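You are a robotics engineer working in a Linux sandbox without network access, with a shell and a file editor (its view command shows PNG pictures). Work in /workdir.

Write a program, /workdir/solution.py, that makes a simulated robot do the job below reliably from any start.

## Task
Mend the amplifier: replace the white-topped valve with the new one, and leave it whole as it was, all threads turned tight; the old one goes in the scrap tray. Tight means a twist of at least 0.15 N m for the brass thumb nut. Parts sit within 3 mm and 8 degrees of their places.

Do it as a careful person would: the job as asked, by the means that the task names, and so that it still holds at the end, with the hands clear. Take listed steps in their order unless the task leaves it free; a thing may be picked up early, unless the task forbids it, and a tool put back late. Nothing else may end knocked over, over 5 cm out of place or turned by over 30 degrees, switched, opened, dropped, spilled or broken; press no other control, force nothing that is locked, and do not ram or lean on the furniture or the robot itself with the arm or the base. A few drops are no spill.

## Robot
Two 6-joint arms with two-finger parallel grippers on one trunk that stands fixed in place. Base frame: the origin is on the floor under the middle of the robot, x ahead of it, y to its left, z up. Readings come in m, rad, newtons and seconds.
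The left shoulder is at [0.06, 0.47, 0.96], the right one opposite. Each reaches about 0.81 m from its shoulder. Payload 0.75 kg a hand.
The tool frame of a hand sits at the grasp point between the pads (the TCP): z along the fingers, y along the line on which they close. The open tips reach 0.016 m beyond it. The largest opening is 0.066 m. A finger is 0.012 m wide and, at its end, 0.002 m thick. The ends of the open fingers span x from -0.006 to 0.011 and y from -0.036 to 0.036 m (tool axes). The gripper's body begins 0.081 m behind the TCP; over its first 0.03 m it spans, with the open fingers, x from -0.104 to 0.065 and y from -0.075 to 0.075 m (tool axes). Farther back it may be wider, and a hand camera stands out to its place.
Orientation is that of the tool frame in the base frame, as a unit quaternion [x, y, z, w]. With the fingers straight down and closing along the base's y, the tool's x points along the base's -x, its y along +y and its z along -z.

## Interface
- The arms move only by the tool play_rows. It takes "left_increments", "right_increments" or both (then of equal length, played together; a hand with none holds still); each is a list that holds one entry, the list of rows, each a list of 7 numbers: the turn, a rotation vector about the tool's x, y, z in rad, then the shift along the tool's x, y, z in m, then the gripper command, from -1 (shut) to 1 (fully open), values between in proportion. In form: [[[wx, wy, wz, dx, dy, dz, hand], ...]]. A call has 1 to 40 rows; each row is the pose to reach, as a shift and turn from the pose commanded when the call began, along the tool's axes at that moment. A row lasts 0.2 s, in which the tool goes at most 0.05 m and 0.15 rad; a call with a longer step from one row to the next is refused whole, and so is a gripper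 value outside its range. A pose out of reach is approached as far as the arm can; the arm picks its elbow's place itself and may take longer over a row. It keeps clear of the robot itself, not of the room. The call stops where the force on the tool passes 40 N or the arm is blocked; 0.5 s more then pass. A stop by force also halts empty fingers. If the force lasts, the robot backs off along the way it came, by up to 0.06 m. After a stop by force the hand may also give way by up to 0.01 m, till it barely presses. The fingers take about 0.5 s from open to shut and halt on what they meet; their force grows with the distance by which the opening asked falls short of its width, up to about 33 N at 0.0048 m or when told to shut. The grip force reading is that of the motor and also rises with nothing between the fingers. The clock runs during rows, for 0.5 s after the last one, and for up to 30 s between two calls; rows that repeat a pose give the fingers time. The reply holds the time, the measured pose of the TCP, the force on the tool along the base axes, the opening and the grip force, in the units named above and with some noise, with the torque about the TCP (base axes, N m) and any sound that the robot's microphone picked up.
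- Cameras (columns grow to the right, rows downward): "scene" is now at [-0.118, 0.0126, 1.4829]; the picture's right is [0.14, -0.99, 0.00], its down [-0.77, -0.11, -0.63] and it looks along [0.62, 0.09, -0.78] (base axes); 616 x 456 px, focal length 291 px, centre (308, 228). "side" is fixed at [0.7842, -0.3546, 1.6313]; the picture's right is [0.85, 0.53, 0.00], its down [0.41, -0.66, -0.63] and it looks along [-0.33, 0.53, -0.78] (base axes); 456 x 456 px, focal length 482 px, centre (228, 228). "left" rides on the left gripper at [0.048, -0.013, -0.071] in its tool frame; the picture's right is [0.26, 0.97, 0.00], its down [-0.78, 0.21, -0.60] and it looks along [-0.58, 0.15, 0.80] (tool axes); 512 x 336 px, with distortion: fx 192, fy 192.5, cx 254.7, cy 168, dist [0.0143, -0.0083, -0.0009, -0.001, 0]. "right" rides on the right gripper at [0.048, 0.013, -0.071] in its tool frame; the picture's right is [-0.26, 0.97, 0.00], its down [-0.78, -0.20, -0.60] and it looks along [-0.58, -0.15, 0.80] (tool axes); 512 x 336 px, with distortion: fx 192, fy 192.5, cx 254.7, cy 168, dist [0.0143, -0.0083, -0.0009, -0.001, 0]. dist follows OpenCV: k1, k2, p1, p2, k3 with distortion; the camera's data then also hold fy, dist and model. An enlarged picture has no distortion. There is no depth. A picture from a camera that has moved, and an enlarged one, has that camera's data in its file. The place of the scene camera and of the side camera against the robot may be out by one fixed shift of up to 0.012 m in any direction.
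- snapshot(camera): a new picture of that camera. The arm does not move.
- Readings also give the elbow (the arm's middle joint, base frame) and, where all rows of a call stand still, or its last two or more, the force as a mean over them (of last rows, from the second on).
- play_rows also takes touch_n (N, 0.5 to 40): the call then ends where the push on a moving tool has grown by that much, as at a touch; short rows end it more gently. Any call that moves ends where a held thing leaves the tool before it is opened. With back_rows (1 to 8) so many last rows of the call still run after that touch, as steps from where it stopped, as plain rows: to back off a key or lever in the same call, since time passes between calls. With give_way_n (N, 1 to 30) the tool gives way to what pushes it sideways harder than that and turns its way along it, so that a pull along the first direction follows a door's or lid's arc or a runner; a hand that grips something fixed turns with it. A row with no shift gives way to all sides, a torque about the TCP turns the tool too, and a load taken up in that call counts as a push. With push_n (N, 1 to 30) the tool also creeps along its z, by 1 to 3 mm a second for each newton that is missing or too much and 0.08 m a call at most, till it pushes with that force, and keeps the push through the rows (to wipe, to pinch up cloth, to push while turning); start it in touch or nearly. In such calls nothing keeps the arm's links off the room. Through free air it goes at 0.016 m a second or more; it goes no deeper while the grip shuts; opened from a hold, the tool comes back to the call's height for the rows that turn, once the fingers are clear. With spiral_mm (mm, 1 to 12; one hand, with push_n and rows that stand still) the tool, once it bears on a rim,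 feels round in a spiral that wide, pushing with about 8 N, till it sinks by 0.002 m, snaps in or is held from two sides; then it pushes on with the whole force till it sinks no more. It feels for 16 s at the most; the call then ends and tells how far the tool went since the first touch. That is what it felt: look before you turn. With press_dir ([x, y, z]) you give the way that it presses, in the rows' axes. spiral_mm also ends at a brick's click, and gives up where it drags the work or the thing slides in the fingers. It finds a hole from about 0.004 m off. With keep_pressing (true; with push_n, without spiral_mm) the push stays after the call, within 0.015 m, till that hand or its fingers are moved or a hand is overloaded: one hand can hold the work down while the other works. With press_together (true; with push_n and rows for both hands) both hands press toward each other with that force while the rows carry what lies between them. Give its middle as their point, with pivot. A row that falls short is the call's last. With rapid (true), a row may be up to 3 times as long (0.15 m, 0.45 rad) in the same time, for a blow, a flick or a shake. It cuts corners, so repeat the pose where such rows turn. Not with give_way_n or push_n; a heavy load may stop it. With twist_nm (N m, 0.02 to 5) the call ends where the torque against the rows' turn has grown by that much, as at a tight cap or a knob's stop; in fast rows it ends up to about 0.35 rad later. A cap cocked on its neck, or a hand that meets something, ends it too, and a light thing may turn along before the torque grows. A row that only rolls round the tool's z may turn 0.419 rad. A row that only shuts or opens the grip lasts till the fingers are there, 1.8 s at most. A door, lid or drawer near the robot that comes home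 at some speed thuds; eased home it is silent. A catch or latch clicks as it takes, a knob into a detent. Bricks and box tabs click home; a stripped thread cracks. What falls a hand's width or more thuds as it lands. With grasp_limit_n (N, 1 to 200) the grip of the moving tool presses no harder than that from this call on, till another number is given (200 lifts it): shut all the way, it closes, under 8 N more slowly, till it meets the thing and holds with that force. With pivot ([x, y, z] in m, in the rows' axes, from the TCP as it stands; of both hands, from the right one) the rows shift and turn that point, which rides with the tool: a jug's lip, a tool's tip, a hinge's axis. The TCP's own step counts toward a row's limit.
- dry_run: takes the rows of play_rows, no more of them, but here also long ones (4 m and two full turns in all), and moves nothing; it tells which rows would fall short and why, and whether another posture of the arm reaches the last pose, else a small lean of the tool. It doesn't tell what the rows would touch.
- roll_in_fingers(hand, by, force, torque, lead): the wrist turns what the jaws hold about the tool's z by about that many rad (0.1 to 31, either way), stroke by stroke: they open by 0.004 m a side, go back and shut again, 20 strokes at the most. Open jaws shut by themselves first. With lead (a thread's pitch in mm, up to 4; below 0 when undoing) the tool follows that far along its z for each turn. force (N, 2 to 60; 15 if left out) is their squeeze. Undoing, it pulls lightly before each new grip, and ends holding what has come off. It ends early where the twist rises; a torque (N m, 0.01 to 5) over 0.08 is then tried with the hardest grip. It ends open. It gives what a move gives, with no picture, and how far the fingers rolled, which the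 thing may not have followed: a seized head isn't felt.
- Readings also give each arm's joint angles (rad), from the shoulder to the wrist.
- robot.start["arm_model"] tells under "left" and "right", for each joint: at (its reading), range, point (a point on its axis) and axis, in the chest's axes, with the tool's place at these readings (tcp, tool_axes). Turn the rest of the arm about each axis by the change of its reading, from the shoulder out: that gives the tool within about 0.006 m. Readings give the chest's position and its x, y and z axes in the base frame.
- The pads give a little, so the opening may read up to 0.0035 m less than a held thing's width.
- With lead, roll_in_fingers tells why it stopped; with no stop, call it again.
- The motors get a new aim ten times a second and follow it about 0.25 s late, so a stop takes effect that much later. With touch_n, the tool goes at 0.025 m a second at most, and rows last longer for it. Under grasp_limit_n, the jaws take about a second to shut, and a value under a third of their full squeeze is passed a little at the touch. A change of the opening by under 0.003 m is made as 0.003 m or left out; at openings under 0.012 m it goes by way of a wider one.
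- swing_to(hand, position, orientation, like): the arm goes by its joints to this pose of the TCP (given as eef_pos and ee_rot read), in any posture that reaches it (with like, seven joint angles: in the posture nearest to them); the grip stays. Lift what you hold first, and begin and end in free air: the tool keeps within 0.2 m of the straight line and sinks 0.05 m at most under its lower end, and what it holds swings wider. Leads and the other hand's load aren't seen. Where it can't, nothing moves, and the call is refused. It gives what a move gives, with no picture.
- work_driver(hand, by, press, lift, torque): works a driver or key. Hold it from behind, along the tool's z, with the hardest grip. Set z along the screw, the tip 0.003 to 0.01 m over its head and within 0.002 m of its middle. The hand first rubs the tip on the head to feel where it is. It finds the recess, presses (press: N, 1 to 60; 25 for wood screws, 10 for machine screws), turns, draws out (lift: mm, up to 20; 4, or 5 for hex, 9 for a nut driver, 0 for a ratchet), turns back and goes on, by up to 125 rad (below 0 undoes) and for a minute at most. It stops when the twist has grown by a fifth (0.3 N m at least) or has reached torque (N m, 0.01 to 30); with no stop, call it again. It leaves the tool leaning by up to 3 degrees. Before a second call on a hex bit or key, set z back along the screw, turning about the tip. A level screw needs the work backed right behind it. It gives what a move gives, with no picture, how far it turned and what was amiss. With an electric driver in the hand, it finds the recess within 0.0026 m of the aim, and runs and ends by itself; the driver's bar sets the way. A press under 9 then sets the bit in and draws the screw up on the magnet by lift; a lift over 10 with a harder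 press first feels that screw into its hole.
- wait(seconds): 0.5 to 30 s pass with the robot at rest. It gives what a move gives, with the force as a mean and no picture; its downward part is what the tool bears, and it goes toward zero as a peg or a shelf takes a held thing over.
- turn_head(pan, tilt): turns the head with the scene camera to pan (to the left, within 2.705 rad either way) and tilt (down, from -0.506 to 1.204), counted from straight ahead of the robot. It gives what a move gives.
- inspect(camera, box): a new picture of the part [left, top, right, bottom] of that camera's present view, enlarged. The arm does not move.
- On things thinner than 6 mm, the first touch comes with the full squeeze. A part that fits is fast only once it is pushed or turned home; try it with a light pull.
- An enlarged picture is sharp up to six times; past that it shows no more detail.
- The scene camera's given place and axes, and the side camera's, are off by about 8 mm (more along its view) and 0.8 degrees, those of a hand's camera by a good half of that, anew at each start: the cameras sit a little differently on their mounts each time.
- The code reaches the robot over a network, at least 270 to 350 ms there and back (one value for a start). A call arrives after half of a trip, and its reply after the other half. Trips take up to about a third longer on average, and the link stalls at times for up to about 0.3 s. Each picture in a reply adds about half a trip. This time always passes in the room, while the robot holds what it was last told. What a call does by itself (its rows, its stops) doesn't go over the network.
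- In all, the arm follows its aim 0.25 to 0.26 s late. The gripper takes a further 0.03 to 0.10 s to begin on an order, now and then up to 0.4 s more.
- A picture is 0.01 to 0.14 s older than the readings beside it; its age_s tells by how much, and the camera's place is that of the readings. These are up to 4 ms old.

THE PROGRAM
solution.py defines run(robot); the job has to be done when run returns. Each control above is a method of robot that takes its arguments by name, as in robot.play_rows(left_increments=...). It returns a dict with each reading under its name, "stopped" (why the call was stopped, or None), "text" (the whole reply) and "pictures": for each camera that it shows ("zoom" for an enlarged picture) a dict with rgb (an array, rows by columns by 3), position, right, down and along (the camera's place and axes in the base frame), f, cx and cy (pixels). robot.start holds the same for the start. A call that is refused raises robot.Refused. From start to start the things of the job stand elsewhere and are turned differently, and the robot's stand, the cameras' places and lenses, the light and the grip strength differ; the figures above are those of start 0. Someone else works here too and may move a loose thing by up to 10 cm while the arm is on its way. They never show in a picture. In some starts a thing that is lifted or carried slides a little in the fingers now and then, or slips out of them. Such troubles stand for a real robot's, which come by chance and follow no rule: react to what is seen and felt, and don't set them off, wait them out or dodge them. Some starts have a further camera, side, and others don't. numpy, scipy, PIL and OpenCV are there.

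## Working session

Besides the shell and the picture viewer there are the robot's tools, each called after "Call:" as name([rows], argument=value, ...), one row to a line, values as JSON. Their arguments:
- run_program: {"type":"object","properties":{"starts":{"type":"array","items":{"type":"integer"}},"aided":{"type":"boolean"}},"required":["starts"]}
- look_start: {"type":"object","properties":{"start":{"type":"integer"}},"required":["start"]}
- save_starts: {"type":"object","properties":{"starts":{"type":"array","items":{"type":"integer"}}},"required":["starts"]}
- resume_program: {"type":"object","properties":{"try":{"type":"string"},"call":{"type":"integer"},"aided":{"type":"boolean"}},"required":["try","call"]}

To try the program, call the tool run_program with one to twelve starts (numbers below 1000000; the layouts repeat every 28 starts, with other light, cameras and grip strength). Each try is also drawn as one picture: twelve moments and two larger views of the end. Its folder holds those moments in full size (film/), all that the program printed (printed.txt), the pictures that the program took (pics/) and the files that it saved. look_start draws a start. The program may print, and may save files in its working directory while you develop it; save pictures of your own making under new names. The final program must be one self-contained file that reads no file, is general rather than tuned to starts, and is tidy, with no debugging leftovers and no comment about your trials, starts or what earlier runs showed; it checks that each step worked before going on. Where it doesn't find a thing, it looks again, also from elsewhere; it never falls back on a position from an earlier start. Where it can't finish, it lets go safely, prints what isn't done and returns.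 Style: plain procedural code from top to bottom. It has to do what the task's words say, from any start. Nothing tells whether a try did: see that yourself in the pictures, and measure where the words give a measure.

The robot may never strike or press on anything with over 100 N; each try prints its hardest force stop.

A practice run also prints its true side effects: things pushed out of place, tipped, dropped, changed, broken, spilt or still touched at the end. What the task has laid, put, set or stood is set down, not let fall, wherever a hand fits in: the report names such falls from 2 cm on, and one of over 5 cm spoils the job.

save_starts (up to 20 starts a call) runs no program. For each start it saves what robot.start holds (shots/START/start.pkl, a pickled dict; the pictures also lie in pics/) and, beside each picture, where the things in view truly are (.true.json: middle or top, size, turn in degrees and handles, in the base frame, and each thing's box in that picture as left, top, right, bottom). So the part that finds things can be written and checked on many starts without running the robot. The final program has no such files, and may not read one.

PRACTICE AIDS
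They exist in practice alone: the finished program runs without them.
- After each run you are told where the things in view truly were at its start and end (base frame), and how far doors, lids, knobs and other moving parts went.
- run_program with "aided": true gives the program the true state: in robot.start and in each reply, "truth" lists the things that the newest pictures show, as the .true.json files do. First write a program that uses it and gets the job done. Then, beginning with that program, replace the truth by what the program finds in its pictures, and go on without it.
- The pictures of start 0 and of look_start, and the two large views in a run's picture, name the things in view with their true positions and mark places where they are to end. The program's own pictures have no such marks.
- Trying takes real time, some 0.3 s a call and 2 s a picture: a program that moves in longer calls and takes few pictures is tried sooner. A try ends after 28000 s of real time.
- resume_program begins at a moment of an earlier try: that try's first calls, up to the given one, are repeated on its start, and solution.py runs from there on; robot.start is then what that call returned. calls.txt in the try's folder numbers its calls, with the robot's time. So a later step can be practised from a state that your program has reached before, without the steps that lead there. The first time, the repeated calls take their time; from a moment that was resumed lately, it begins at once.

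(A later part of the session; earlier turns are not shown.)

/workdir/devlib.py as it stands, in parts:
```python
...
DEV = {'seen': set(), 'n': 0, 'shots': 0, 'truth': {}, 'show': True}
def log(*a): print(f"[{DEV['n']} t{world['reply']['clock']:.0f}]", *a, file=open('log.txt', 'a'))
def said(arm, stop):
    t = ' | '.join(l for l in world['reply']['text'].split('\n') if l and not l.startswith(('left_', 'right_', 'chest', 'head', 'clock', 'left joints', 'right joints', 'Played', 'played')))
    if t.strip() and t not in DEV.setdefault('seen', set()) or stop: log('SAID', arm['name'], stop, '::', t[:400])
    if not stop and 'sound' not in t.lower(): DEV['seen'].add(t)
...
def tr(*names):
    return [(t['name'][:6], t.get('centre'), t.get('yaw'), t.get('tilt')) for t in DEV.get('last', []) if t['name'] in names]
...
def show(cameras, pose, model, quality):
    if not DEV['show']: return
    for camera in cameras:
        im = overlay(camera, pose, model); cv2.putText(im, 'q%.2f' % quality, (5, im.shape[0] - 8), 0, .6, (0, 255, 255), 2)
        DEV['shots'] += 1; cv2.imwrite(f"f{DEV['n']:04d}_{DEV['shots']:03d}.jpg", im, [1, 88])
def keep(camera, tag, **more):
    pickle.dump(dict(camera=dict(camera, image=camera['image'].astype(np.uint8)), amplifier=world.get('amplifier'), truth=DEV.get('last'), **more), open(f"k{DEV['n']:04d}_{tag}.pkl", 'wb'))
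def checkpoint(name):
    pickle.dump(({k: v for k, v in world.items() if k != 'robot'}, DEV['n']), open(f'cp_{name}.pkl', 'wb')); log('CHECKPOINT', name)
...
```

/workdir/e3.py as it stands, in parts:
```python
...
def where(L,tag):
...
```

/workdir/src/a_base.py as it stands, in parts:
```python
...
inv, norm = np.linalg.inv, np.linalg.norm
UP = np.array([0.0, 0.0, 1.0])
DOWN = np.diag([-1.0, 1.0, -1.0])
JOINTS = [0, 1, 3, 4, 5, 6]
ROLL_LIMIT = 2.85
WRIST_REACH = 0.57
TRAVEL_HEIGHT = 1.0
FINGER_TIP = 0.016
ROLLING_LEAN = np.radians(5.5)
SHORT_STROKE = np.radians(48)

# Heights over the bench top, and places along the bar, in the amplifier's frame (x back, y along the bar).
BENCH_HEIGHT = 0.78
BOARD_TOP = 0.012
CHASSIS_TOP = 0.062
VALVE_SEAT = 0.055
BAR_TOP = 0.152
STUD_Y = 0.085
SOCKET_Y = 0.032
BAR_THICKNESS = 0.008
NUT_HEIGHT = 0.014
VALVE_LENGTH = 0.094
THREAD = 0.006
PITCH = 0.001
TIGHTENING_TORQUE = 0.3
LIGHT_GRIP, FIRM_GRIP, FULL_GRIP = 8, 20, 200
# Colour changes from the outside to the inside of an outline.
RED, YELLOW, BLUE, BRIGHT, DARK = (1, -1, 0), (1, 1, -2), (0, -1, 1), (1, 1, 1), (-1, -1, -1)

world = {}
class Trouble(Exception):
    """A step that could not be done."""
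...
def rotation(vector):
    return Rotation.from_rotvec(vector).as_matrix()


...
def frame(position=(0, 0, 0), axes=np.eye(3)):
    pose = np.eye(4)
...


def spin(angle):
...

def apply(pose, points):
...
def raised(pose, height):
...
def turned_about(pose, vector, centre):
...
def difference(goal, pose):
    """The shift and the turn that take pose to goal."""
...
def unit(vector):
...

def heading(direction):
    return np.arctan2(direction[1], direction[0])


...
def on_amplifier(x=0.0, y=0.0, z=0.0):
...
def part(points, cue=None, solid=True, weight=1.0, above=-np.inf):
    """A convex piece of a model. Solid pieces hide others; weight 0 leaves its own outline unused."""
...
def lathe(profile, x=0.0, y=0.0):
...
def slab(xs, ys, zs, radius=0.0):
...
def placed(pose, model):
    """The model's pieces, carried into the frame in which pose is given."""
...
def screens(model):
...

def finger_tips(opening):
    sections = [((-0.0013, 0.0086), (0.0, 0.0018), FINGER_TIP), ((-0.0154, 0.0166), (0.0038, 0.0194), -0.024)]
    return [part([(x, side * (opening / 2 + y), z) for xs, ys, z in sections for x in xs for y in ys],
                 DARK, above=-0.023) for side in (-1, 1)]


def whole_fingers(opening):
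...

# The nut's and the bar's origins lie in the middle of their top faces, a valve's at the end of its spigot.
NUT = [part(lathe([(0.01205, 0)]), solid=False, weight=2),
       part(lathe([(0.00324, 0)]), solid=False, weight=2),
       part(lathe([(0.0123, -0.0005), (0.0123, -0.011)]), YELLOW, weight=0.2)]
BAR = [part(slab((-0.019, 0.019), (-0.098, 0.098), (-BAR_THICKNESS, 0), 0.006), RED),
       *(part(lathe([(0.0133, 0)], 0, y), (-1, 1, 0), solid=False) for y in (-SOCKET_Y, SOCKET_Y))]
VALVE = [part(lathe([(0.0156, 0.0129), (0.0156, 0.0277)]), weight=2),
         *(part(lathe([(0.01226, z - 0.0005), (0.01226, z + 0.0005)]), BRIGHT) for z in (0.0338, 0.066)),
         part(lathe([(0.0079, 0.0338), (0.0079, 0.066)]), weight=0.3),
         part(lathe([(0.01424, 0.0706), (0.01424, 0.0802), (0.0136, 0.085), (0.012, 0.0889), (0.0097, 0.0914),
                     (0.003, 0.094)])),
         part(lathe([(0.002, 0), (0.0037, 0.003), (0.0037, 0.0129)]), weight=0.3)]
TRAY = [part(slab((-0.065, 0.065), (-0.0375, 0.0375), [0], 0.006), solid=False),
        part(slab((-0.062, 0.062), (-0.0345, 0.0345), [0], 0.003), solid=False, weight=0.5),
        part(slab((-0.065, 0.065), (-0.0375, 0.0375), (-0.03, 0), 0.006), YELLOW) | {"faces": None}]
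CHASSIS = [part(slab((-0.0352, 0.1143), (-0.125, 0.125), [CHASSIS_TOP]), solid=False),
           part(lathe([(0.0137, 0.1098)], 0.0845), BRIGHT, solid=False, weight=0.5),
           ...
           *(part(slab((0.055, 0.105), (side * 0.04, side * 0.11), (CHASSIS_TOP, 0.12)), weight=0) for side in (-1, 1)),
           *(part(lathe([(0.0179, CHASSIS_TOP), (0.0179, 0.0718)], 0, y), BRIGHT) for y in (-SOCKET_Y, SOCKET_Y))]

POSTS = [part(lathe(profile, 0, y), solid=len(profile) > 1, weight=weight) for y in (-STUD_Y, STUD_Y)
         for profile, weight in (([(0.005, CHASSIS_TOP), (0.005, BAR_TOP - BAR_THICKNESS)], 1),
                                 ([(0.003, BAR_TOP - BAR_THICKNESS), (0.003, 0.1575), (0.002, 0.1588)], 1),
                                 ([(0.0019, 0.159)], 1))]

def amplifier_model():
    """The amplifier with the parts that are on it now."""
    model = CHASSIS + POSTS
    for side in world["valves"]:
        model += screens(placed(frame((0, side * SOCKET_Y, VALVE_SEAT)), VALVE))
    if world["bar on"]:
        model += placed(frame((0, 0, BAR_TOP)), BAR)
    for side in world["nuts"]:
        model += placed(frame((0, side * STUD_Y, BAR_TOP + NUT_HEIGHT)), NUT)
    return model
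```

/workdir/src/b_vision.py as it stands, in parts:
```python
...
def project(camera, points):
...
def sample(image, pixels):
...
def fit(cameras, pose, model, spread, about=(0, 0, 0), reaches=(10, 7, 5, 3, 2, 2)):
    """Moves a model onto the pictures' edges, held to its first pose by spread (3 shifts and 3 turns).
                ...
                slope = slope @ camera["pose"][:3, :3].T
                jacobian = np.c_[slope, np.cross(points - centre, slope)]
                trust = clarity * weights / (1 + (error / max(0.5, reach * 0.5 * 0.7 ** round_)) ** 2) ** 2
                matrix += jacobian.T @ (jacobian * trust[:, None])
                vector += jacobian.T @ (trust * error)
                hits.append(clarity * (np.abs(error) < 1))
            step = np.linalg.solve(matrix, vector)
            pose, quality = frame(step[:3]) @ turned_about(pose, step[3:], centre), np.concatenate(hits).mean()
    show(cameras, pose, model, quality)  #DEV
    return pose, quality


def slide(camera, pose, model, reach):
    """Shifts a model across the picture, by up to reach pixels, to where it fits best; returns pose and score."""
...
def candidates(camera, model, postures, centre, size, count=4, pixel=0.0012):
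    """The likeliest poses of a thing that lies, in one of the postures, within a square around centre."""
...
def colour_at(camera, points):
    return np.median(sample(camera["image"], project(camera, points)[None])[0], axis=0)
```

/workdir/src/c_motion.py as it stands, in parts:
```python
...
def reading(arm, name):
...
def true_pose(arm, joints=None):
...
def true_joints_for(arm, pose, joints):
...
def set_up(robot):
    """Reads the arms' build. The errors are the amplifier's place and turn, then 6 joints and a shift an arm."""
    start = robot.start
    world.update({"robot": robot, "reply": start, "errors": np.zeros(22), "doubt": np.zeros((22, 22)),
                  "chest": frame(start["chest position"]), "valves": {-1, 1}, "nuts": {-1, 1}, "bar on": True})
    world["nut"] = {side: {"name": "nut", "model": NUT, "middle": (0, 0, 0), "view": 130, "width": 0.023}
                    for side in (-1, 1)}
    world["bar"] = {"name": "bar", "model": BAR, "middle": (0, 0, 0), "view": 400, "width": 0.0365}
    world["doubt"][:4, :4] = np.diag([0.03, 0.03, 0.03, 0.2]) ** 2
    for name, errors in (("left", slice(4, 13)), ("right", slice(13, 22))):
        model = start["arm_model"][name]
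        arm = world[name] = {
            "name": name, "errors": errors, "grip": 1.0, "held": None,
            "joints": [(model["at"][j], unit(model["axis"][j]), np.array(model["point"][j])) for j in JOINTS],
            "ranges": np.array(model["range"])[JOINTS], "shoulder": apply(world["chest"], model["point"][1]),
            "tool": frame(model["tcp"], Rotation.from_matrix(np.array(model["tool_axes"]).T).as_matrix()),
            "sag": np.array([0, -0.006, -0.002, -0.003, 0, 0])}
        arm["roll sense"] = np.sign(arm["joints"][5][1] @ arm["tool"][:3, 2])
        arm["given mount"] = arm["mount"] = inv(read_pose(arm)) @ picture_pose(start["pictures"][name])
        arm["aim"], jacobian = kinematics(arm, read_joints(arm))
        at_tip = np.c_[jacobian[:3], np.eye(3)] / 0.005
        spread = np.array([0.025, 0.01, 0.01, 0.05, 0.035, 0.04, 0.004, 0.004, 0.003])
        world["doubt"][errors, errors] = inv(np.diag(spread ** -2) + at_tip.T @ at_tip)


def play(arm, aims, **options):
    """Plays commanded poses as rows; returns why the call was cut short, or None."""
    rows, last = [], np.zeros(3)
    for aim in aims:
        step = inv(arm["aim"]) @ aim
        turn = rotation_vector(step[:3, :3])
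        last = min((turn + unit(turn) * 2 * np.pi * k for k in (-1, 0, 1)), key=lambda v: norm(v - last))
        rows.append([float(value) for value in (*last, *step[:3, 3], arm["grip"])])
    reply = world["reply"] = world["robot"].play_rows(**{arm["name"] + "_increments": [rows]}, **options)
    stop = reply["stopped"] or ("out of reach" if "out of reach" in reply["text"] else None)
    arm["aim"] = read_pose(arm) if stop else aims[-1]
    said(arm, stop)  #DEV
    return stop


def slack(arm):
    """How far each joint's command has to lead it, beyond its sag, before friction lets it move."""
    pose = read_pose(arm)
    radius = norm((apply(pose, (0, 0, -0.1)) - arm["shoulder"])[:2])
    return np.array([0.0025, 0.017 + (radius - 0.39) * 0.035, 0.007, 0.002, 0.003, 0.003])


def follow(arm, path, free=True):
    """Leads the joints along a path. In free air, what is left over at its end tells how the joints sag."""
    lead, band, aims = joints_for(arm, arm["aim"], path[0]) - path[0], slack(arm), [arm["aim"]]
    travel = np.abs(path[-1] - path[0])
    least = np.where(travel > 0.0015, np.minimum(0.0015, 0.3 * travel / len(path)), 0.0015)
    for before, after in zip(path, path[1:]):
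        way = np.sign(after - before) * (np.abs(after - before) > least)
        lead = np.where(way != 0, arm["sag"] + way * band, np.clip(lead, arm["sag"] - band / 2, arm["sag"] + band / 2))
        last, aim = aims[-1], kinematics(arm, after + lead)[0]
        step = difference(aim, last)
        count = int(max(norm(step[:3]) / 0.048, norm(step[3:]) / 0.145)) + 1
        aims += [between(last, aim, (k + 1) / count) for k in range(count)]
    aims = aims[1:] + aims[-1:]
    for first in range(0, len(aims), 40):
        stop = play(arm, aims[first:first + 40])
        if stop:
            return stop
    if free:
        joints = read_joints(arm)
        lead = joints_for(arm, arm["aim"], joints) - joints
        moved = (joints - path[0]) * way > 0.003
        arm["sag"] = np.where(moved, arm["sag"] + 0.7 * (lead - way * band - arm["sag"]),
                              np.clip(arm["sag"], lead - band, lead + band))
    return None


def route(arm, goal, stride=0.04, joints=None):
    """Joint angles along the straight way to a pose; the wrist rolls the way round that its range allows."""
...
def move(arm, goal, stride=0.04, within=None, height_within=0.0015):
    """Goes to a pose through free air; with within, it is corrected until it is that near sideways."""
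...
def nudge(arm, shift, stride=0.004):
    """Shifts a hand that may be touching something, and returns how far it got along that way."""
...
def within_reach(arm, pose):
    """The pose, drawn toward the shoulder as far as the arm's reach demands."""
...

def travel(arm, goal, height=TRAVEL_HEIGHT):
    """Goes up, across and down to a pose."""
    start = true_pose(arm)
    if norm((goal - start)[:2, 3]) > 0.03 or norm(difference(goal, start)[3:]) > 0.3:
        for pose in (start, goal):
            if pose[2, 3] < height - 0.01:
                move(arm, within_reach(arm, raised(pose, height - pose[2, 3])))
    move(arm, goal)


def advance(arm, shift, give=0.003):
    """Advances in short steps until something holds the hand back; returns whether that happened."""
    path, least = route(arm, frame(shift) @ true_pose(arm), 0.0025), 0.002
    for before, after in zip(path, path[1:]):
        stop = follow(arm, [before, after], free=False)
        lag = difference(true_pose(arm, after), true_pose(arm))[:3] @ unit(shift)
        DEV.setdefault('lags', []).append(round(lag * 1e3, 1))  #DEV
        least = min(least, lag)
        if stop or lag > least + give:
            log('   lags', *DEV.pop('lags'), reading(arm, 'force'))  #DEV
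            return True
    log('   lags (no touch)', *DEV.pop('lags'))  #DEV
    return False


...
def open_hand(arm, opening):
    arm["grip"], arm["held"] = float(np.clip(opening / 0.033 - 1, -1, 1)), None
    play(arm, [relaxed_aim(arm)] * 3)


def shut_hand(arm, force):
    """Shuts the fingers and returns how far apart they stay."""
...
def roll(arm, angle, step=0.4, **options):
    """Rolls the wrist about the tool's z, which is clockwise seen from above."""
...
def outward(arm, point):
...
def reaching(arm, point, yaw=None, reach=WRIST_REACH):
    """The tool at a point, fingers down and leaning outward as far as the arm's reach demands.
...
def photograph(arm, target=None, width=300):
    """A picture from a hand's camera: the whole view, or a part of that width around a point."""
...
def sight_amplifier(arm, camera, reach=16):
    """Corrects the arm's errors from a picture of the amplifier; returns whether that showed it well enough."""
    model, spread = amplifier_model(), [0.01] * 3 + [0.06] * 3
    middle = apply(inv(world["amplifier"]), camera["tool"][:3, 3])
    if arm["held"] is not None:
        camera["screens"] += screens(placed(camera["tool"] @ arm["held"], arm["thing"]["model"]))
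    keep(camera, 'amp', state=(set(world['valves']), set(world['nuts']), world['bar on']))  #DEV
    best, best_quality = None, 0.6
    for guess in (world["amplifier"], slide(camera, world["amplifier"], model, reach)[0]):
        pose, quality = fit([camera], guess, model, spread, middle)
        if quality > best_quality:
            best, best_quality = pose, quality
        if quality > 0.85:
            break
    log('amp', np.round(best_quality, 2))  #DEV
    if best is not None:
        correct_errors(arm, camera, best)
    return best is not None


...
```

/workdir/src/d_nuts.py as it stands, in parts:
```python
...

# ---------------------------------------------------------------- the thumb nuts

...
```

```bash
cd /workdir && cp -r src src_old && python3 - <<'E'
s=open('src/a_base.py').read()
s=s.replace('RED, YELLOW, BLUE, BRIGHT, DARK = (1, -1, 0), (1, 1, -2), (0, -1, 1), (1, 1, 1), (-1, -1, -1)',
 'RED, YELLOW, BLUE, DULL, BRIGHT, DARK = (1, -1, 0), (1, 1, -2), (0, -1, 1), (0, -1, 0), (1, 1, 1), (-1, -1, -1)')
s=s.replace('VALVE_SEAT = 0.055\n','VALVE_SEAT = 0.055\nSOCKET_TOP = 0.0718\n')
s=s.replace('VALVE_LENGTH = 0.094\n','VALVE_LENGTH = 0.094\nVALVE_RADIUS = 0.015\nTRAY_DEPTH = 0.026\n')
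s=s.replace('''def heading(direction):''','''def backed(pose, distance):
    """A tool pose, drawn back along its fingers."""
    return pose @ frame((0, 0, -distance))


def squared(pose, across):
    """The pose of a round thing, spun about its own z until its y is as near as can be to across."""
    return pose @ spin(heading(across @ pose[:3, :3]) - np.pi / 2)


def heading(direction):''')
a=s.index('TRAY = ['); b=s.index('CHASSIS = [')
s=s[:a]+'''TRAY = [part(slab((-0.065, 0.065), (-0.0375, 0.0375), [0], 0.006), solid=False),
        part(slab((-0.062, 0.062), (-0.0345, 0.0345), [0], 0.003), solid=False, weight=0.5),
        part(slab((-0.065, 0.065), (-0.0375, 0.0375), (-0.03, 0), 0.006), YELLOW, solid=False)]
'''+s[b:]
s=s.replace("(0.0179, 0.0718)]","(0.0179, SOCKET_TOP)]")
s=s.replace('''for y in (-SOCKET_Y, SOCKET_Y))]


POSTS''','''for y in (-SOCKET_Y, SOCKET_Y))]
POSTS''')
s=s.replace('''

def amplifier_model():''','''
# Boxes that the hands keep out of, as lowest and highest corners in the amplifier's frame.
KEEP_OUT = [((-1, -1, -1), (1, 1, -0.003)),                     # the bench
            ((-0.08, -0.28, -1), (0.14, 0.26, BOARD_TOP - 0.003)),
            ((0.063, -0.237, -1), (0.107, -0.193, 0.026)),      # the board's valve stand
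            ((-0.05, -0.1, -1), (0.0, 0.1, 0.045)),             # the knobs
            ((-0.035, -0.125, -1), (0.115, 0.125, CHASSIS_TOP - 0.003)),
            ((0.055, -0.11, -1), (0.105, 0.11, 0.122)),         # the transformers
            ((-0.016, -0.09, -1), (0.016, 0.09, 0.16)),         # the valves and posts
            ((0.15, -0.17, -1), (1, 1, 0.1)),                   # whatever stands behind the board
            ((-0.06, 0.285, -1), (1, 1, 0.27))]                 # or to its left


def amplifier_model():''')
s=s.replace('''def finger_tips(opening):''','''def marks(model, cues):
    """The model with the colour changes that make a thing stand out in a search; None leaves a piece out."""
    return [dict(p, cue=unit(cue or BRIGHT), weight=float(cue is not None)) for p, cue in zip(model, cues)]


def finger_tips(opening):''')
s=s.replace('''# The nut's and the bar's origins lie in the middle of their top faces, a valve's at the end of its spigot.''',
'''def hand_points(opening):
    """Points over the fingers' outsides, the gripper's body and the wrist, in the tool's frame."""
    fingers = [(0.0035 + x * (0.005 + 0.28 * back), side * (opening / 2 + 0.002 + 0.44 * back), FINGER_TIP - back)
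               for back in np.arange(0, 0.1, 0.01) for x in (-1, 0, 1) for side in (-1, 1)]
    body = np.mgrid[-0.104:0.065:12j, -0.075:0.075:11j, -0.081:-0.12:2j].reshape(3, -1).T
    return np.vstack([fingers, body, lathe([(0.02, -0.065)], 0.048)[::4], lathe([(0.06, -0.16), (0.06, -0.2)])[::3]])


# The origins of nut, bar and tray lie in the middle of their tops, a valve's at the end of its spigot.''')
open('src/a_base.py','w').write(s)

s=open('src/b_vision.py').read()
s=s.replace('''    return np.median(sample(camera["image"], project(camera, points)[None])[0], axis=0)
''','''    return np.median(sample(camera["image"], project(camera, points)[None])[0], axis=0)


def settle(camera, thing, guess, spread):
    """Fits a thing near guess. A valve's slant toward the camera shows little, so several are tried."""
    model, middle = thing["model"], apply(guess, thing["middle"])
    hinge = unit(np.cross(guess[:3, 2], middle - camera["pose"][:3, 3]))
    reach = int(min(0.012 * camera["f"] / norm(middle - camera["pose"][:3, 3]), 40))
    guesses = [guess] + [slide(camera, turned_about(guess, hinge * slant, middle), model, reach)[0]
                         for slant in thing["slants"]]
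    pose, quality = max((fit([camera], pose, model, spread, thing["middle"]) for pose in guesses), key=lambda f: f[1])
    show([camera], pose, model, quality)  #DEV
    return pose, quality
''')
s=s.replace("    show(cameras, pose, model, quality)  #DEV\n","")
open('src/b_vision.py','w').write(s)

s=open('src/c_motion.py').read()
a=s.index('    world["nut"] = {side'); b=s.index('    world["doubt"][:4, :4]')
s=s[:a]+s[b:]
s=s.replace('"grip": 1.0, "held": None,','"grip": 1.0, "thing": None, "held": None,')
s=s.replace('''            "sag": np.array([0, -0.006, -0.002, -0.003, 0, 0])}''','''            "sag": USUAL_SAG}''')
s=s.replace('''    said(arm, stop)  #DEV
    return stop
''','''    said(arm, stop)  #DEV
    thing = arm["thing"]
    if thing and reading(arm, "width") < thing["width"] - 0.008:
        lose(arm)
        raise Trouble(f"the {thing['name']} slipped out of the fingers")
    return stop


def lose(arm):
    arm["thing"].update(pose=true_pose(arm) @ arm["held"], lost=True)
    arm["thing"] = None
''')
s=s.replace('''        arm["sag"] = np.where(moved, arm["sag"] + 0.7 * (lead - way * band - arm["sag"]),
                              np.clip(arm["sag"], lead - band, lead + band))
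''','''        sag = np.where(moved, arm["sag"] + 0.7 * (lead - way * band - arm["sag"]),
                       np.clip(arm["sag"], lead - band, lead + band))
        arm["sag"] = np.clip(sag, USUAL_SAG - 0.018, USUAL_SAG + 0.018)
''')
a=s.index('def travel('); b=s.index('def advance(')
s=s[:a]+'''def travel(arm, goal):
    """Goes up, across and down to a pose."""
    start, height = true_pose(arm), TRAVEL_HEIGHT
    if arm["thing"]:
        height += max(arm["held"][2, 3] - 0.04, 0)
    if norm((goal - start)[:2, 3]) > 0.03 or norm(difference(goal, start)[3:]) > 0.3:
        for pose in (start, goal):
            if pose[2, 3] < height - 0.01:
                move(arm, within_reach(arm, raised(pose, height - pose[2, 3])))
    move(arm, goal)


def stand_by(arm):
    """Takes a hand up and to its own side, out of the other's way."""
    pose = reaching(arm, arm["shoulder"] * (1, 0.65, 1) + (0.24, 0, 0.14), 0)
    if norm(difference(pose, true_pose(arm))) > 0.06:
        travel(arm, pose)


def crowding(pose, opening):
    """How deep the hand, with a margin round it, would reach into what stands on the bench."""
    points = apply(pose, hand_points(opening))
    boxes = [(world["amplifier"], box) for box in KEEP_OUT]
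    if not world["tray"]["lost"]:
        boxes.append((world["tray"]["pose"], ((-0.065, -0.0375, -0.03), (0.065, 0.0375, 0))))
    margin = np.clip(0.002 + 0.15 * (apply(pose, (0, 0, FINGER_TIP)) - points) @ pose[:3, 2], 0, 0.014)
    depths = []
    for place, (low, high) in boxes:
        local = apply(inv(place), points)
        depths.append((np.minimum(local - low, high - local).min(axis=1) + margin).max().clip(0))
    return sum(depths)


def choose(arm, options, opening, careful=True):
    """The best of some (cost, tool pose) options that the arm reaches, counting stretch and crowding against them."""
    ranked = []
    for cost, pose in options:
        stretch = norm(apply(pose, (0, 0, -0.2)) - arm["shoulder"]) - WRIST_REACH
        if stretch < 0.015:
            ranked.append((cost + 30 * max(stretch, 0) + (200 * crowding(pose, opening) if careful else 0), pose))
    home = true_joints_for(arm, reaching(arm, arm["shoulder"] * (1, 0.4, 1) + (0.25, 0, 0)), np.array(HOME_JOINTS))
    for cost, pose in sorted(ranked, key=lambda option: option[0])[:40]:
        try:
            if abs(route(arm, pose, 0.1, home)[-1, 5]) < 2.93:
                log('chose', np.round(cost, 2), 'lean', np.round(np.degrees(np.arccos(-pose[2, 2]))), 'crowding', np.round(crowding(pose, opening), 4))  #DEV
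                return pose
        except Trouble:
            continue
    raise Trouble(f"the {arm['name']} arm finds no way to get there")


'''+s[b:]
s=s.replace('''    arm["grip"], arm["held"] = float(np.clip(opening / 0.033 - 1, -1, 1)), None''','''    arm["grip"], arm["thing"] = float(np.clip(opening / 0.033 - 1, -1, 1)), None''')
s=s.replace('''    if arm["held"] is not None:
        camera["screens"]''','''    if arm["thing"]:
        camera["screens"]''')
s=s.replace('''        if quality > 0.85:
            break
''','''        if quality > 0.85:
            break
    show([camera], best if best is not None else pose, model, best_quality)  #DEV
''')
open('src/c_motion.py','w').write(s)
s=open('src/a_base.py').read()
s=s.replace("ROLL_LIMIT = 2.85\n","HOME_JOINTS = (0.8, 0.0, 1.8, 0.0, 1.3, 0.0)\nUSUAL_SAG = np.array([0, -0.006, -0.002, -0.003, 0, 0])\nROLL_LIMIT = 2.85\n")
open('src/a_base.py','w').write(s)
E
rm src/d_nuts.py
cat > src/d_things.py <<'E'


def sighted_place(arm, point):
    """Sights the amplifier around a point given in its frame."""
    if not sight_amplifier(arm, photograph(arm, apply(world["amplifier"], point))):
        if not sight_amplifier(arm, photograph(arm), 40):
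            raise Trouble("the amplifier is not where it was")


# ---------------------------------------------------------------- finding loose things

def list_things():
    """What is known of each loose thing. Postures place its middle over the surface that it rests on."""
    turns = [spin(angle) for angle in np.radians(np.arange(0, 180, 6))]
    lying = [spin(angle) @ frame(axes=rotation((0, np.pi / 2 + slant, 0))) @ frame((0, 0, -0.05))
             for angle in np.radians(np.arange(0, 360, 10)) for slant in (-0.25, 0, 0.25)]
    common = {"middle": (0, 0, 0), "slants": [0], "pose": None, "lost": True}
    world["nut"] = {side: dict(common, name="nut", model=NUT, marks=marks(NUT, [None, DARK, YELLOW]), size=0.05,
                               postures={NUT_HEIGHT: [np.eye(4)]}, width=0.023, sure=0.5, side=side)
                    for side in (-1, 1)}
    world["bar"] = dict(common, name="bar", model=BAR, marks=BAR, size=0.24, postures={BAR_THICKNESS: turns},
                        width=0.0365, sure=0.65)
    world["tray"] = dict(common, name="tray", model=TRAY, marks=marks(TRAY, [None, None, YELLOW]), size=0.2,
                         postures={0.026: turns}, sure=0.6)
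    for name in ("old valve", "new valve"):
        world[name] = dict(common, name=name, model=VALVE, marks=marks(VALVE, [DULL, BRIGHT, BRIGHT, BLUE, DULL, None]),
                           size=0.16, postures={0.011: lying, 0.05: [frame((0, 0, -0.05))]}, width=0.028, sure=0.66,
                           middle=(0, 0, 0.05), slants=[-0.3, -0.15, 0, 0.15, 0.3])


def close_up(arm, thing, pose):
    """A picture that just takes in a thing at that pose."""
    middle = apply(pose, thing["middle"])
    distance = norm(middle - (true_pose(arm) @ arm["mount"])[:3, 3])
    camera = photograph(arm, middle, np.clip(230 * thing["size"] / distance, 90, 512))
    other = world["left" if arm is world["right"] else "right"]
    camera["screens"] += placed(true_pose(other), whole_fingers(reading(other, "width")))
    if arm["thing"] and arm["thing"] is not thing:
        camera["screens"] += screens(placed(camera["tool"] @ arm["held"], arm["thing"]["model"]))
    keep(camera, thing['name'].replace(' ', ''), guess=pose)  #DEV
    return camera


def sight(arm, thing):
    """Takes a new look at a thing where it was last seen; returns how far it is from there, or None."""
    pose, quality = settle(close_up(arm, thing, thing["pose"]), thing, thing["pose"], [0.006] * 3 + [0.1] * 3)
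    shift = norm(apply(pose, thing["middle"]) - apply(thing["pose"], thing["middle"]))
    log('sight', thing['name'], np.round(quality, 2), np.round(difference(pose @ frame(thing['middle']), thing['pose'] @ frame(thing['middle'])) * [1e3, 1e3, 1e3, 57, 57, 57], 1))  #DEV
    if quality < thing["sure"] - 0.08:
        thing["lost"] = True
        return None
    thing["pose"] = pose
    return shift


def whiteness(camera, pose):
    """How bright the darker parts of a valve's top are, against the brightest things in the picture."""
    points = apply(pose, lathe([(0.004, 0.0935), (0.009, 0.0915), (0.012, 0.088)]))
    facing = (points - apply(pose, (0, 0, 0.08))) @ unit(camera["pose"][:3, 3] - points.mean(axis=0))
    shades = sample(camera["image"], project(camera, points[facing > np.median(facing)])[None]).min(axis=2)
    return np.percentile(shades, 30) / np.percentile(camera["image"], 97)


def is_other(thing, camera, pose):
    """Whether what was found at a pose is another thing of the same shape."""
    middle = apply(pose, thing["middle"])
    if thing["name"] == "nut":
        twin = world["nut"][-thing["side"]]
        return not twin["lost"] and norm(twin["pose"][:3, 3] - middle) < 0.02
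    if thing["name"].endswith("valve"):
        log('whiteness', np.round(whiteness(camera, pose), 2))  #DEV
        return (whiteness(camera, pose) > WHITE) != (thing is world["old valve"])
    return False


def look_around(arm, thing, spot):
    """Searches one picture of the surroundings of a spot, then takes a closer look at the likeliest places."""
    camera = photograph(arm, spot, 380)
    keep(camera, 'search', spot=spot)  #DEV
    camera["screens"] += screens(placed(world["amplifier"], amplifier_model()))
    for level in (BOARD_TOP, CHASSIS_TOP):
        for height, postures in thing["postures"].items():
            centre = np.r_[spot[:2], on_amplifier(z=level + height)[2, 3]]
            for guess in candidates(camera, thing["marks"], postures, centre, 0.346, 3):
                middle = apply(guess, thing["middle"])
                x, y, _ = apply(inv(world["amplifier"]), middle)
                if (level == CHASSIS_TOP) != (-0.04 < x < 0.12 and abs(y) < 0.13):
                    continue
                view = close_up(arm, thing, guess)
                pose, quality = max((settle(view, thing, turned_about(guess, UP * flip, middle), [0.01] * 3 + [0.2] * 3)
                                     for flip in (0, np.pi)), key=lambda f: f[1])
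                log('checked', thing['name'], np.round(quality, 2), np.round(apply(pose, thing['middle']), 3))  #DEV
                if quality > thing["sure"] and not is_other(thing, view, pose):
                    thing.update(pose=pose, lost=False)
                    return True
    return False


def find(arm, thing):
    """Searches the bench for a thing, from where it was last seen outward, twice over with the hand turned."""
    stand_by(world["left" if arm is world["right"] else "right"])
    if not arm["thing"]:
        open_hand(arm, 0.066)
    spots = [on_amplifier(x, y)[:3, 3] for x in (-0.03, 0.15) for y in (-0.42, -0.22, -0.02, 0.18)]
    spots = [spot for spot in spots if norm((spot - arm["shoulder"])[:2]) < 0.78]
    first = on_amplifier(0.06, -0.22)[:3, 3] if thing["pose"] is None else apply(thing["pose"], thing["middle"])
    spots = [np.r_[first[:2], BENCH_HEIGHT]] + sorted(spots, key=lambda spot: norm((spot - first)[:2]))
    for turn in (0.0, 1.0):
        for spot in spots:
            yaw = heading(outward(arm, spot)) + turn * np.sign(arm["shoulder"][1])
            travel(arm, within_reach(arm, frame(spot + 0.24 * UP, rotation(UP * yaw) @ DOWN)))
            if look_around(arm, thing, spot):
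                return
    raise Trouble(f"the {thing['name']} was not found")


# ---------------------------------------------------------------- picking up and setting down

def take_hold(arm, thing, force):
    """Shuts the fingers on a thing; returns whether they met it."""
    width = shut_hand(arm, force)
    log('took', thing['name'], width)  #DEV
    if abs(width - thing["width"]) > 0.004:
        return False
    arm["thing"], arm["held"] = thing, inv(true_pose(arm)) @ thing["pose"]
    return True


def measure_hold(arm):
    """Looks at how the held thing sits in the fingers."""
    thing = arm["thing"]
    camera = close_up(arm, thing, true_pose(arm) @ arm["held"])
    camera.update(pose=arm["mount"], screens=placed(inv(camera["tool"]), camera["screens"]))
    held, quality = settle(camera, thing, arm["held"], [0.004, 0.002, 0.004, 0.04, 0.1, 0.04])
    log('hold', thing['name'], np.round(quality, 2), np.round(difference(held @ frame(thing['middle']), arm['held'] @ frame(thing['middle'])) * [1e3, 1e3, 1e3, 57, 57, 57], 1), 'at', np.round(held[:3, 3] * 1e3, 1), np.round(held[:3, 2], 3))  #DEV
    if quality < 0.35:
        raise Trouble(f"the {thing['name']} is not seen clearly in the hand")
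    arm["held"] = held if thing is world["bar"] else squared(held, np.array([0, 1, 0]))


def pick_up(arm, thing, grips, force):
    """Picks up a loose thing with the best of the grips that the function grips offers."""
    opening, misses = thing["width"] + 0.018, 0
    for _ in range(8):
        if arm["thing"] is thing:
            return
        if thing["lost"]:
            find(arm, thing)
        grip = choose(arm, grips(arm, thing, misses), opening)
        travel(arm, backed(grip, 0.045))
        open_hand(arm, opening)
        grip = inv(thing["pose"]) @ grip
        shift = sight(arm, thing)
        if shift is None or shift > 0.015:
            continue
        move(arm, backed(thing["pose"] @ grip, 0.02), 0.01, 0.001)
        if sight(arm, thing) is None:
            continue
        grip = thing["pose"] @ grip
        move(arm, backed(grip, 0.012), 0.01, 0.001)
        if advance(arm, (grip - true_pose(arm))[:3, 3]):
            open_hand(arm, thing["width"] + 0.008)
            advance(arm, (grip - true_pose(arm))[:3, 3])
        if take_hold(arm, thing, force):
            nudge(arm, 0.025 * UP, 0.008)
            measure_hold(arm)
        else:
            misses += 1
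            open_hand(arm, opening)
            move(arm, backed(true_pose(arm), 0.04), 0.015)
    if arm["thing"] is not thing:
        raise Trouble(f"the {thing['name']} could not be picked up")


def set_down(arm, goal, room=0.018):
    """Lowers the held thing until it rests, lets go and draws back."""
    travel(arm, raised(goal, 0.035))
    move(arm, raised(goal, 0.008), 0.01)
    if not advance(arm, -0.024 * UP):
        raise Trouble(f"the {arm['thing']['name']} met nothing to rest on")
    let_go(arm, room)


def let_go(arm, room=0.018, back=0.035):
    thing = arm["thing"]
    thing.update(pose=true_pose(arm) @ arm["held"], lost=False)
    open_hand(arm, thing["width"] + room)
    move(arm, backed(true_pose(arm), back), 0.015)


def approach(arm, goal, target):
    """Comes down over a pose on the amplifier, sighting it around target; returns where that pose then is."""
    goal = inv(world["amplifier"]) @ goal
    travel(arm, within_reach(arm, raised(world["amplifier"] @ goal, 0.05)))
    sighted_place(arm, target)
    move(arm, within_reach(arm, raised(world["amplifier"] @ goal, 0.025)))
    sighted_place(arm, target)
    return world["amplifier"] @ goal
E
cat > src/f_valves.py <<'E'


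# ---------------------------------------------------------------- the valves

def seat(side, height=0.0):
    """The pose of a valve that stands that high over its seat, with its y along the fingers' closing line."""
    return on_amplifier(0, side * SOCKET_Y, VALVE_SEAT + height) @ spin(-np.pi / 2)


def top_grip():
    """The left hand reaching down over a valve's top, in the valve's frame."""
    axes = rotation((0, -TOP_GRIP_LEAN, 0)) @ DOWN
    return frame((0, 0, 0.053) - axes @ (0.0035, 0, FINGER_TIP), axes)


def cross_grip(station=0.036, slant=0.0):
    """The right hand across a valve, in the valve's frame; a positive slant turns the top away from the wrist."""
    axes = rotation((0, np.pi / 2 - slant, 0))
    return frame((0, 0, station) - axes @ (0.0035, 0, 0.0055), axes)


def valve_grips(arm, valve, misses):
    pose = squared(valve["pose"], np.cross(valve["pose"][:3, 2], -UP))
    upright = pose[2, 2] > 0.7
    stations = np.roll([0.036, 0.02, 0.05, 0.066], -misses)
    options = []
    for rank, station in enumerate(stations):
        for slant in np.radians(np.arange(-45, 46, 7.5)):
            for about in np.radians(np.arange(-180, 180, 20) if upright else np.arange(-40, 41, 5)):
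                for askew in (0, -0.14, 0.14):
                    grip = pose @ spin(about) @ cross_grip(station, slant) @ spin(askew)
                    cost = 0.4 * rank + abs(slant) + (slant < -0.2) + 3 * abs(askew) + 3 * abs(grip[2, 1])
                    if grip[2, 2] < -0.6 and (askew == 0 or grip[:3, 0] @ outward(arm, grip[:3, 3]) > 0.7):
                        options.append((cost, grip))
    return options


def suits_handover(held):
    """Whether a valve in the right hand offers its top to the left one."""
    station = (np.array([0.0035, 0, 0.0055]) - held[:3, 3]) @ held[:3, 2]
    return -0.22 < held[2, 2] < 0.45 and held[0, 2] < 0 and station < 0.045


def lying(point, yaw, slant=0.0, about=0.0):
    """A valve lying with its middle at a point and its top toward yaw."""
    return frame(point) @ spin(yaw) @ frame(axes=rotation((0, np.pi / 2 + slant, 0))) @ spin(about) @ frame((0, 0, -0.047))


def lay_aside(arm):
    """Lays the held valve on a free spot near the right arm."""
    options = []
    for x, y in ((0.0, -0.36), (0.06, -0.34), (0.0, -0.2)):
        point = on_amplifier(x, y, VALVE_RADIUS + (BOARD_TOP if y > -0.28 else 0))[:3, 3]
        if world["tray"]["lost"] or norm(world["tray"]["pose"][:3, 3] - point) > 0.115:
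            options += [(abs(np.sin(yaw)), lying(point, yaw) @ inv(arm["held"])) for yaw in np.radians(np.arange(0, 360, 20))]
    set_down(arm, choose(arm, options, 0.046), 0.014)


def hand_over(giver, taker):
    """Passes a valve between the hands, which meet in a V over the right end of the board."""
    valve, outward_lean = giver["thing"], rotation((0, -0.3, 0))
    place = on_amplifier(0.03, -0.19, 0.19) @ frame(axes=outward_lean @ rotation((-np.pi / 4, 0, 0))) @ frame((0, 0, -0.05))
    places = {"left": place, "right": place @ spin(np.pi / 2)}
    grip = top_grip() if taker is world["left"] else cross_grip()
    stand_by(taker)
    travel(giver, places[giver["name"]] @ inv(giver["held"]))
    measure_hold(giver)
    open_hand(taker, 0.05)
    valve["pose"] = true_pose(giver) @ giver["held"]
    for distance in ((0.065, 0.045, 0.015) if taker is world["left"] else (0.06, 0.025)):
        valve["pose"] = squared(valve["pose"], places[taker["name"]][:3, 1])
        move(taker, valve["pose"] @ frame((0, 0, distance)) @ grip if taker is world["left"] else backed(valve["pose"] @ grip, distance), 0.025, 0.003, 0.003)
        if sight(taker, valve) is None:
            raise Trouble(f"the {taker['name']} hand does not see the valve that it is to take")
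    move(taker, squared(valve["pose"], places[taker["name"]][:3, 1]) @ grip, 0.01, 0.001)
    if not take_hold(taker, valve, FIRM_GRIP):
        raise Trouble(f"the {taker['name']} hand missed the valve")
    open_hand(giver, 0.048)
    move(giver, backed(true_pose(giver), 0.06), 0.015)
    stand_by(giver)
    measure_hold(taker)


def white_topped_side(arm):
    """Which of the two valves has the white top."""
    approach(arm, seat(0, 0.04) @ top_grip(), (0, 0, BAR_TOP - 0.03))
    camera = photograph(arm, seat(0, VALVE_LENGTH)[:3, 3], 400)
    keep(camera, 'tops')  #DEV
    shades = {side: whiteness(camera, seat(side)) for side in (-1, 1)}
    log('tops', shades)  #DEV
    side = max(shades, key=shades.get)
    if shades[side] < 1.3 * shades[-side]:
        raise Trouble("neither valve has a clearly white top")
    return side


def pull_old_valve(arm, side):
    valve = world["old valve"]
    open_hand(arm, 0.046)
    approach(arm, seat(side, 0.025) @ top_grip(), (0, side * SOCKET_Y, SOCKET_TOP))
    move(arm, seat(side, 0.02) @ top_grip(), 0.01, 0.002)
    sighted_place(arm, (0, side * SOCKET_Y, SOCKET_TOP))
    move(arm, seat(side) @ top_grip(), 0.01, 0.001)
    valve.update(pose=seat(side), lost=False)
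    if not take_hold(arm, valve, FIRM_GRIP):
        raise Trouble("the old valve was not gripped")
    world["valves"].discard(side)
    nudge(arm, 0.028 * UP)
    measure_hold(arm)


def lay_in_tray(arm):
    tray = world["tray"]
    for _ in range(6):
        if tray["lost"]:
            find(arm, tray)
        floor = tray["pose"] @ frame((0, 0, VALVE_RADIUS - TRAY_DEPTH))
        options = [(2 * abs(slant) + abs(about), floor @ lying((0, 0, 0), yaw, slant, about) @ inv(arm["held"]))
                   for yaw in (0, np.pi) for slant in (0, -0.08, 0.08, -0.16, 0.16) for about in np.arange(-0.3, 0.31, 0.05)]
        options = [(cost + 0.1 * pose[:3, 0] @ outward(arm, pose[:3, 3]), pose) for cost, pose in options]
        goal = choose(arm, options, 0.04, careful=True)
        travel(arm, within_reach(arm, raised(goal, 0.06)))
        goal = inv(tray["pose"]) @ goal @ arm["held"]
        shift = sight(arm, tray)
        if shift is not None and shift < 0.015:
            measure_hold(arm)
            set_down(arm, tray["pose"] @ goal @ inv(arm["held"]), 0.01)
            return
    raise Trouble("the tray does not stay in sight")


def scrap_old_valve():
    left, right, valve = world["left"], world["right"], world["old valve"]
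    if world["tray"]["pose"] is None:
        find(right, world["tray"])
    if len(world["valves"]) == 2:
        stand_by(right)
        world["side"] = white_topped_side(left)
        pull_old_valve(left, world["side"])
        checkpoint('pulled')  #DEV
    if left["thing"]:
        hand_over(left, right)
        checkpoint('oldright')  #DEV
    pick_up(right, valve, valve_grips, FIRM_GRIP)
    lay_in_tray(right)
    move(right, within_reach(right, raised(true_pose(right), 0.04)))
    open_hand(right, 0.066)
    if sight(right, valve) is None or sight(right, world["tray"]) is None:
        raise Trouble("the old valve is not seen in the tray")
    place = apply(inv(world["tray"]["pose"]) @ valve["pose"], valve["middle"])
    log('in tray', np.round(place * 1e3))  #DEV
    if abs(place[0]) > 0.03 or abs(place[1]) > 0.03 or place[2] > 0.003:
        raise Trouble("the old valve does not lie in the tray")


def valve_height(arm, side):
    """How far the held valve stands over its seat, from new looks at both."""
    sighted_place(arm, (0, side * SOCKET_Y, SOCKET_TOP))
    measure_hold(arm)
    log('valve at', np.round(difference(true_pose(arm) @ arm['held'], seat(side)) * [1e3, 1e3, 1e3, 57, 57, 57], 1), tr('valve'))  #DEV
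    side_view(side)  #DEV
    return (true_pose(arm) @ arm["held"])[2, 3] - seat(side)[2, 3]


def plug_in(arm, side):
    """Lowers the spigot onto the socket's hole; where it stops on the rim it is lifted and tried a little aside."""
    above = SOCKET_TOP - VALVE_SEAT + 0.003
    approach(arm, seat(side, above) @ inv(arm["held"]), (0, side * SOCKET_Y, SOCKET_TOP))
    for x, y in ((0, 0), (0, 0), (0, 1), (0, -1), (1, 0), (-1, 0), (1, 1), (-1, -1), (1, -1), (-1, 1)):
        aside = frame((0.0012 * x, 0.0012 * y, 0))
        move(arm, seat(side, above + 0.004) @ inv(arm["held"]), 0.005, 0.001)
        valve_height(arm, side)
        move(arm, aside @ seat(side, above) @ inv(arm["held"]), 0.005, 0.0004)
        advance(arm, -0.013 * UP, 0.002)
        height = valve_height(arm, side)
        if height < 0.0095:
            advance(arm, -(height + 0.004) * UP, 0.002)
            if valve_height(arm, side) < 0.002:
                return
        nudge(arm, (above + 0.002 - height) * UP)
    raise Trouble("the new valve does not go into its socket")


def fit_new_valve():
    left, right, valve, side = world["left"], world["right"], world["new valve"], world["side"]
    if not left["thing"]:
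        stand_by(left)
        pick_up(right, valve, valve_grips, FIRM_GRIP)
        checkpoint('newright')  #DEV
        if not suits_handover(right["held"]):
            lay_aside(right)
            pick_up(right, valve, valve_grips, FIRM_GRIP)
        if not suits_handover(right["held"]):
            raise Trouble("the new valve sits badly in the right hand")
        hand_over(right, left)
        checkpoint('newleft')  #DEV
    plug_in(left, side)
    let_go(left, back=0.045)
    world["valves"].add(side)
E
python3 - <<'E'
s=open('/workdir/src_old/d_nuts.py').read()
s=s[s.index('# ---------------------------------------------------------------- the thumb nuts'):]
open('/workdir/src/e_nuts.py','w').write('\n\n'+s)
s=open('/workdir/src/a_base.py').read()
s=s.replace("SHORT_STROKE = np.radians(48)\n","SHORT_STROKE = np.radians(48)\nTOP_GRIP_LEAN = np.radians(10)\nWHITE = 0.55\n")
open('/workdir/src/a_base.py','w').write(s)
E
```

```text
(no output)
```

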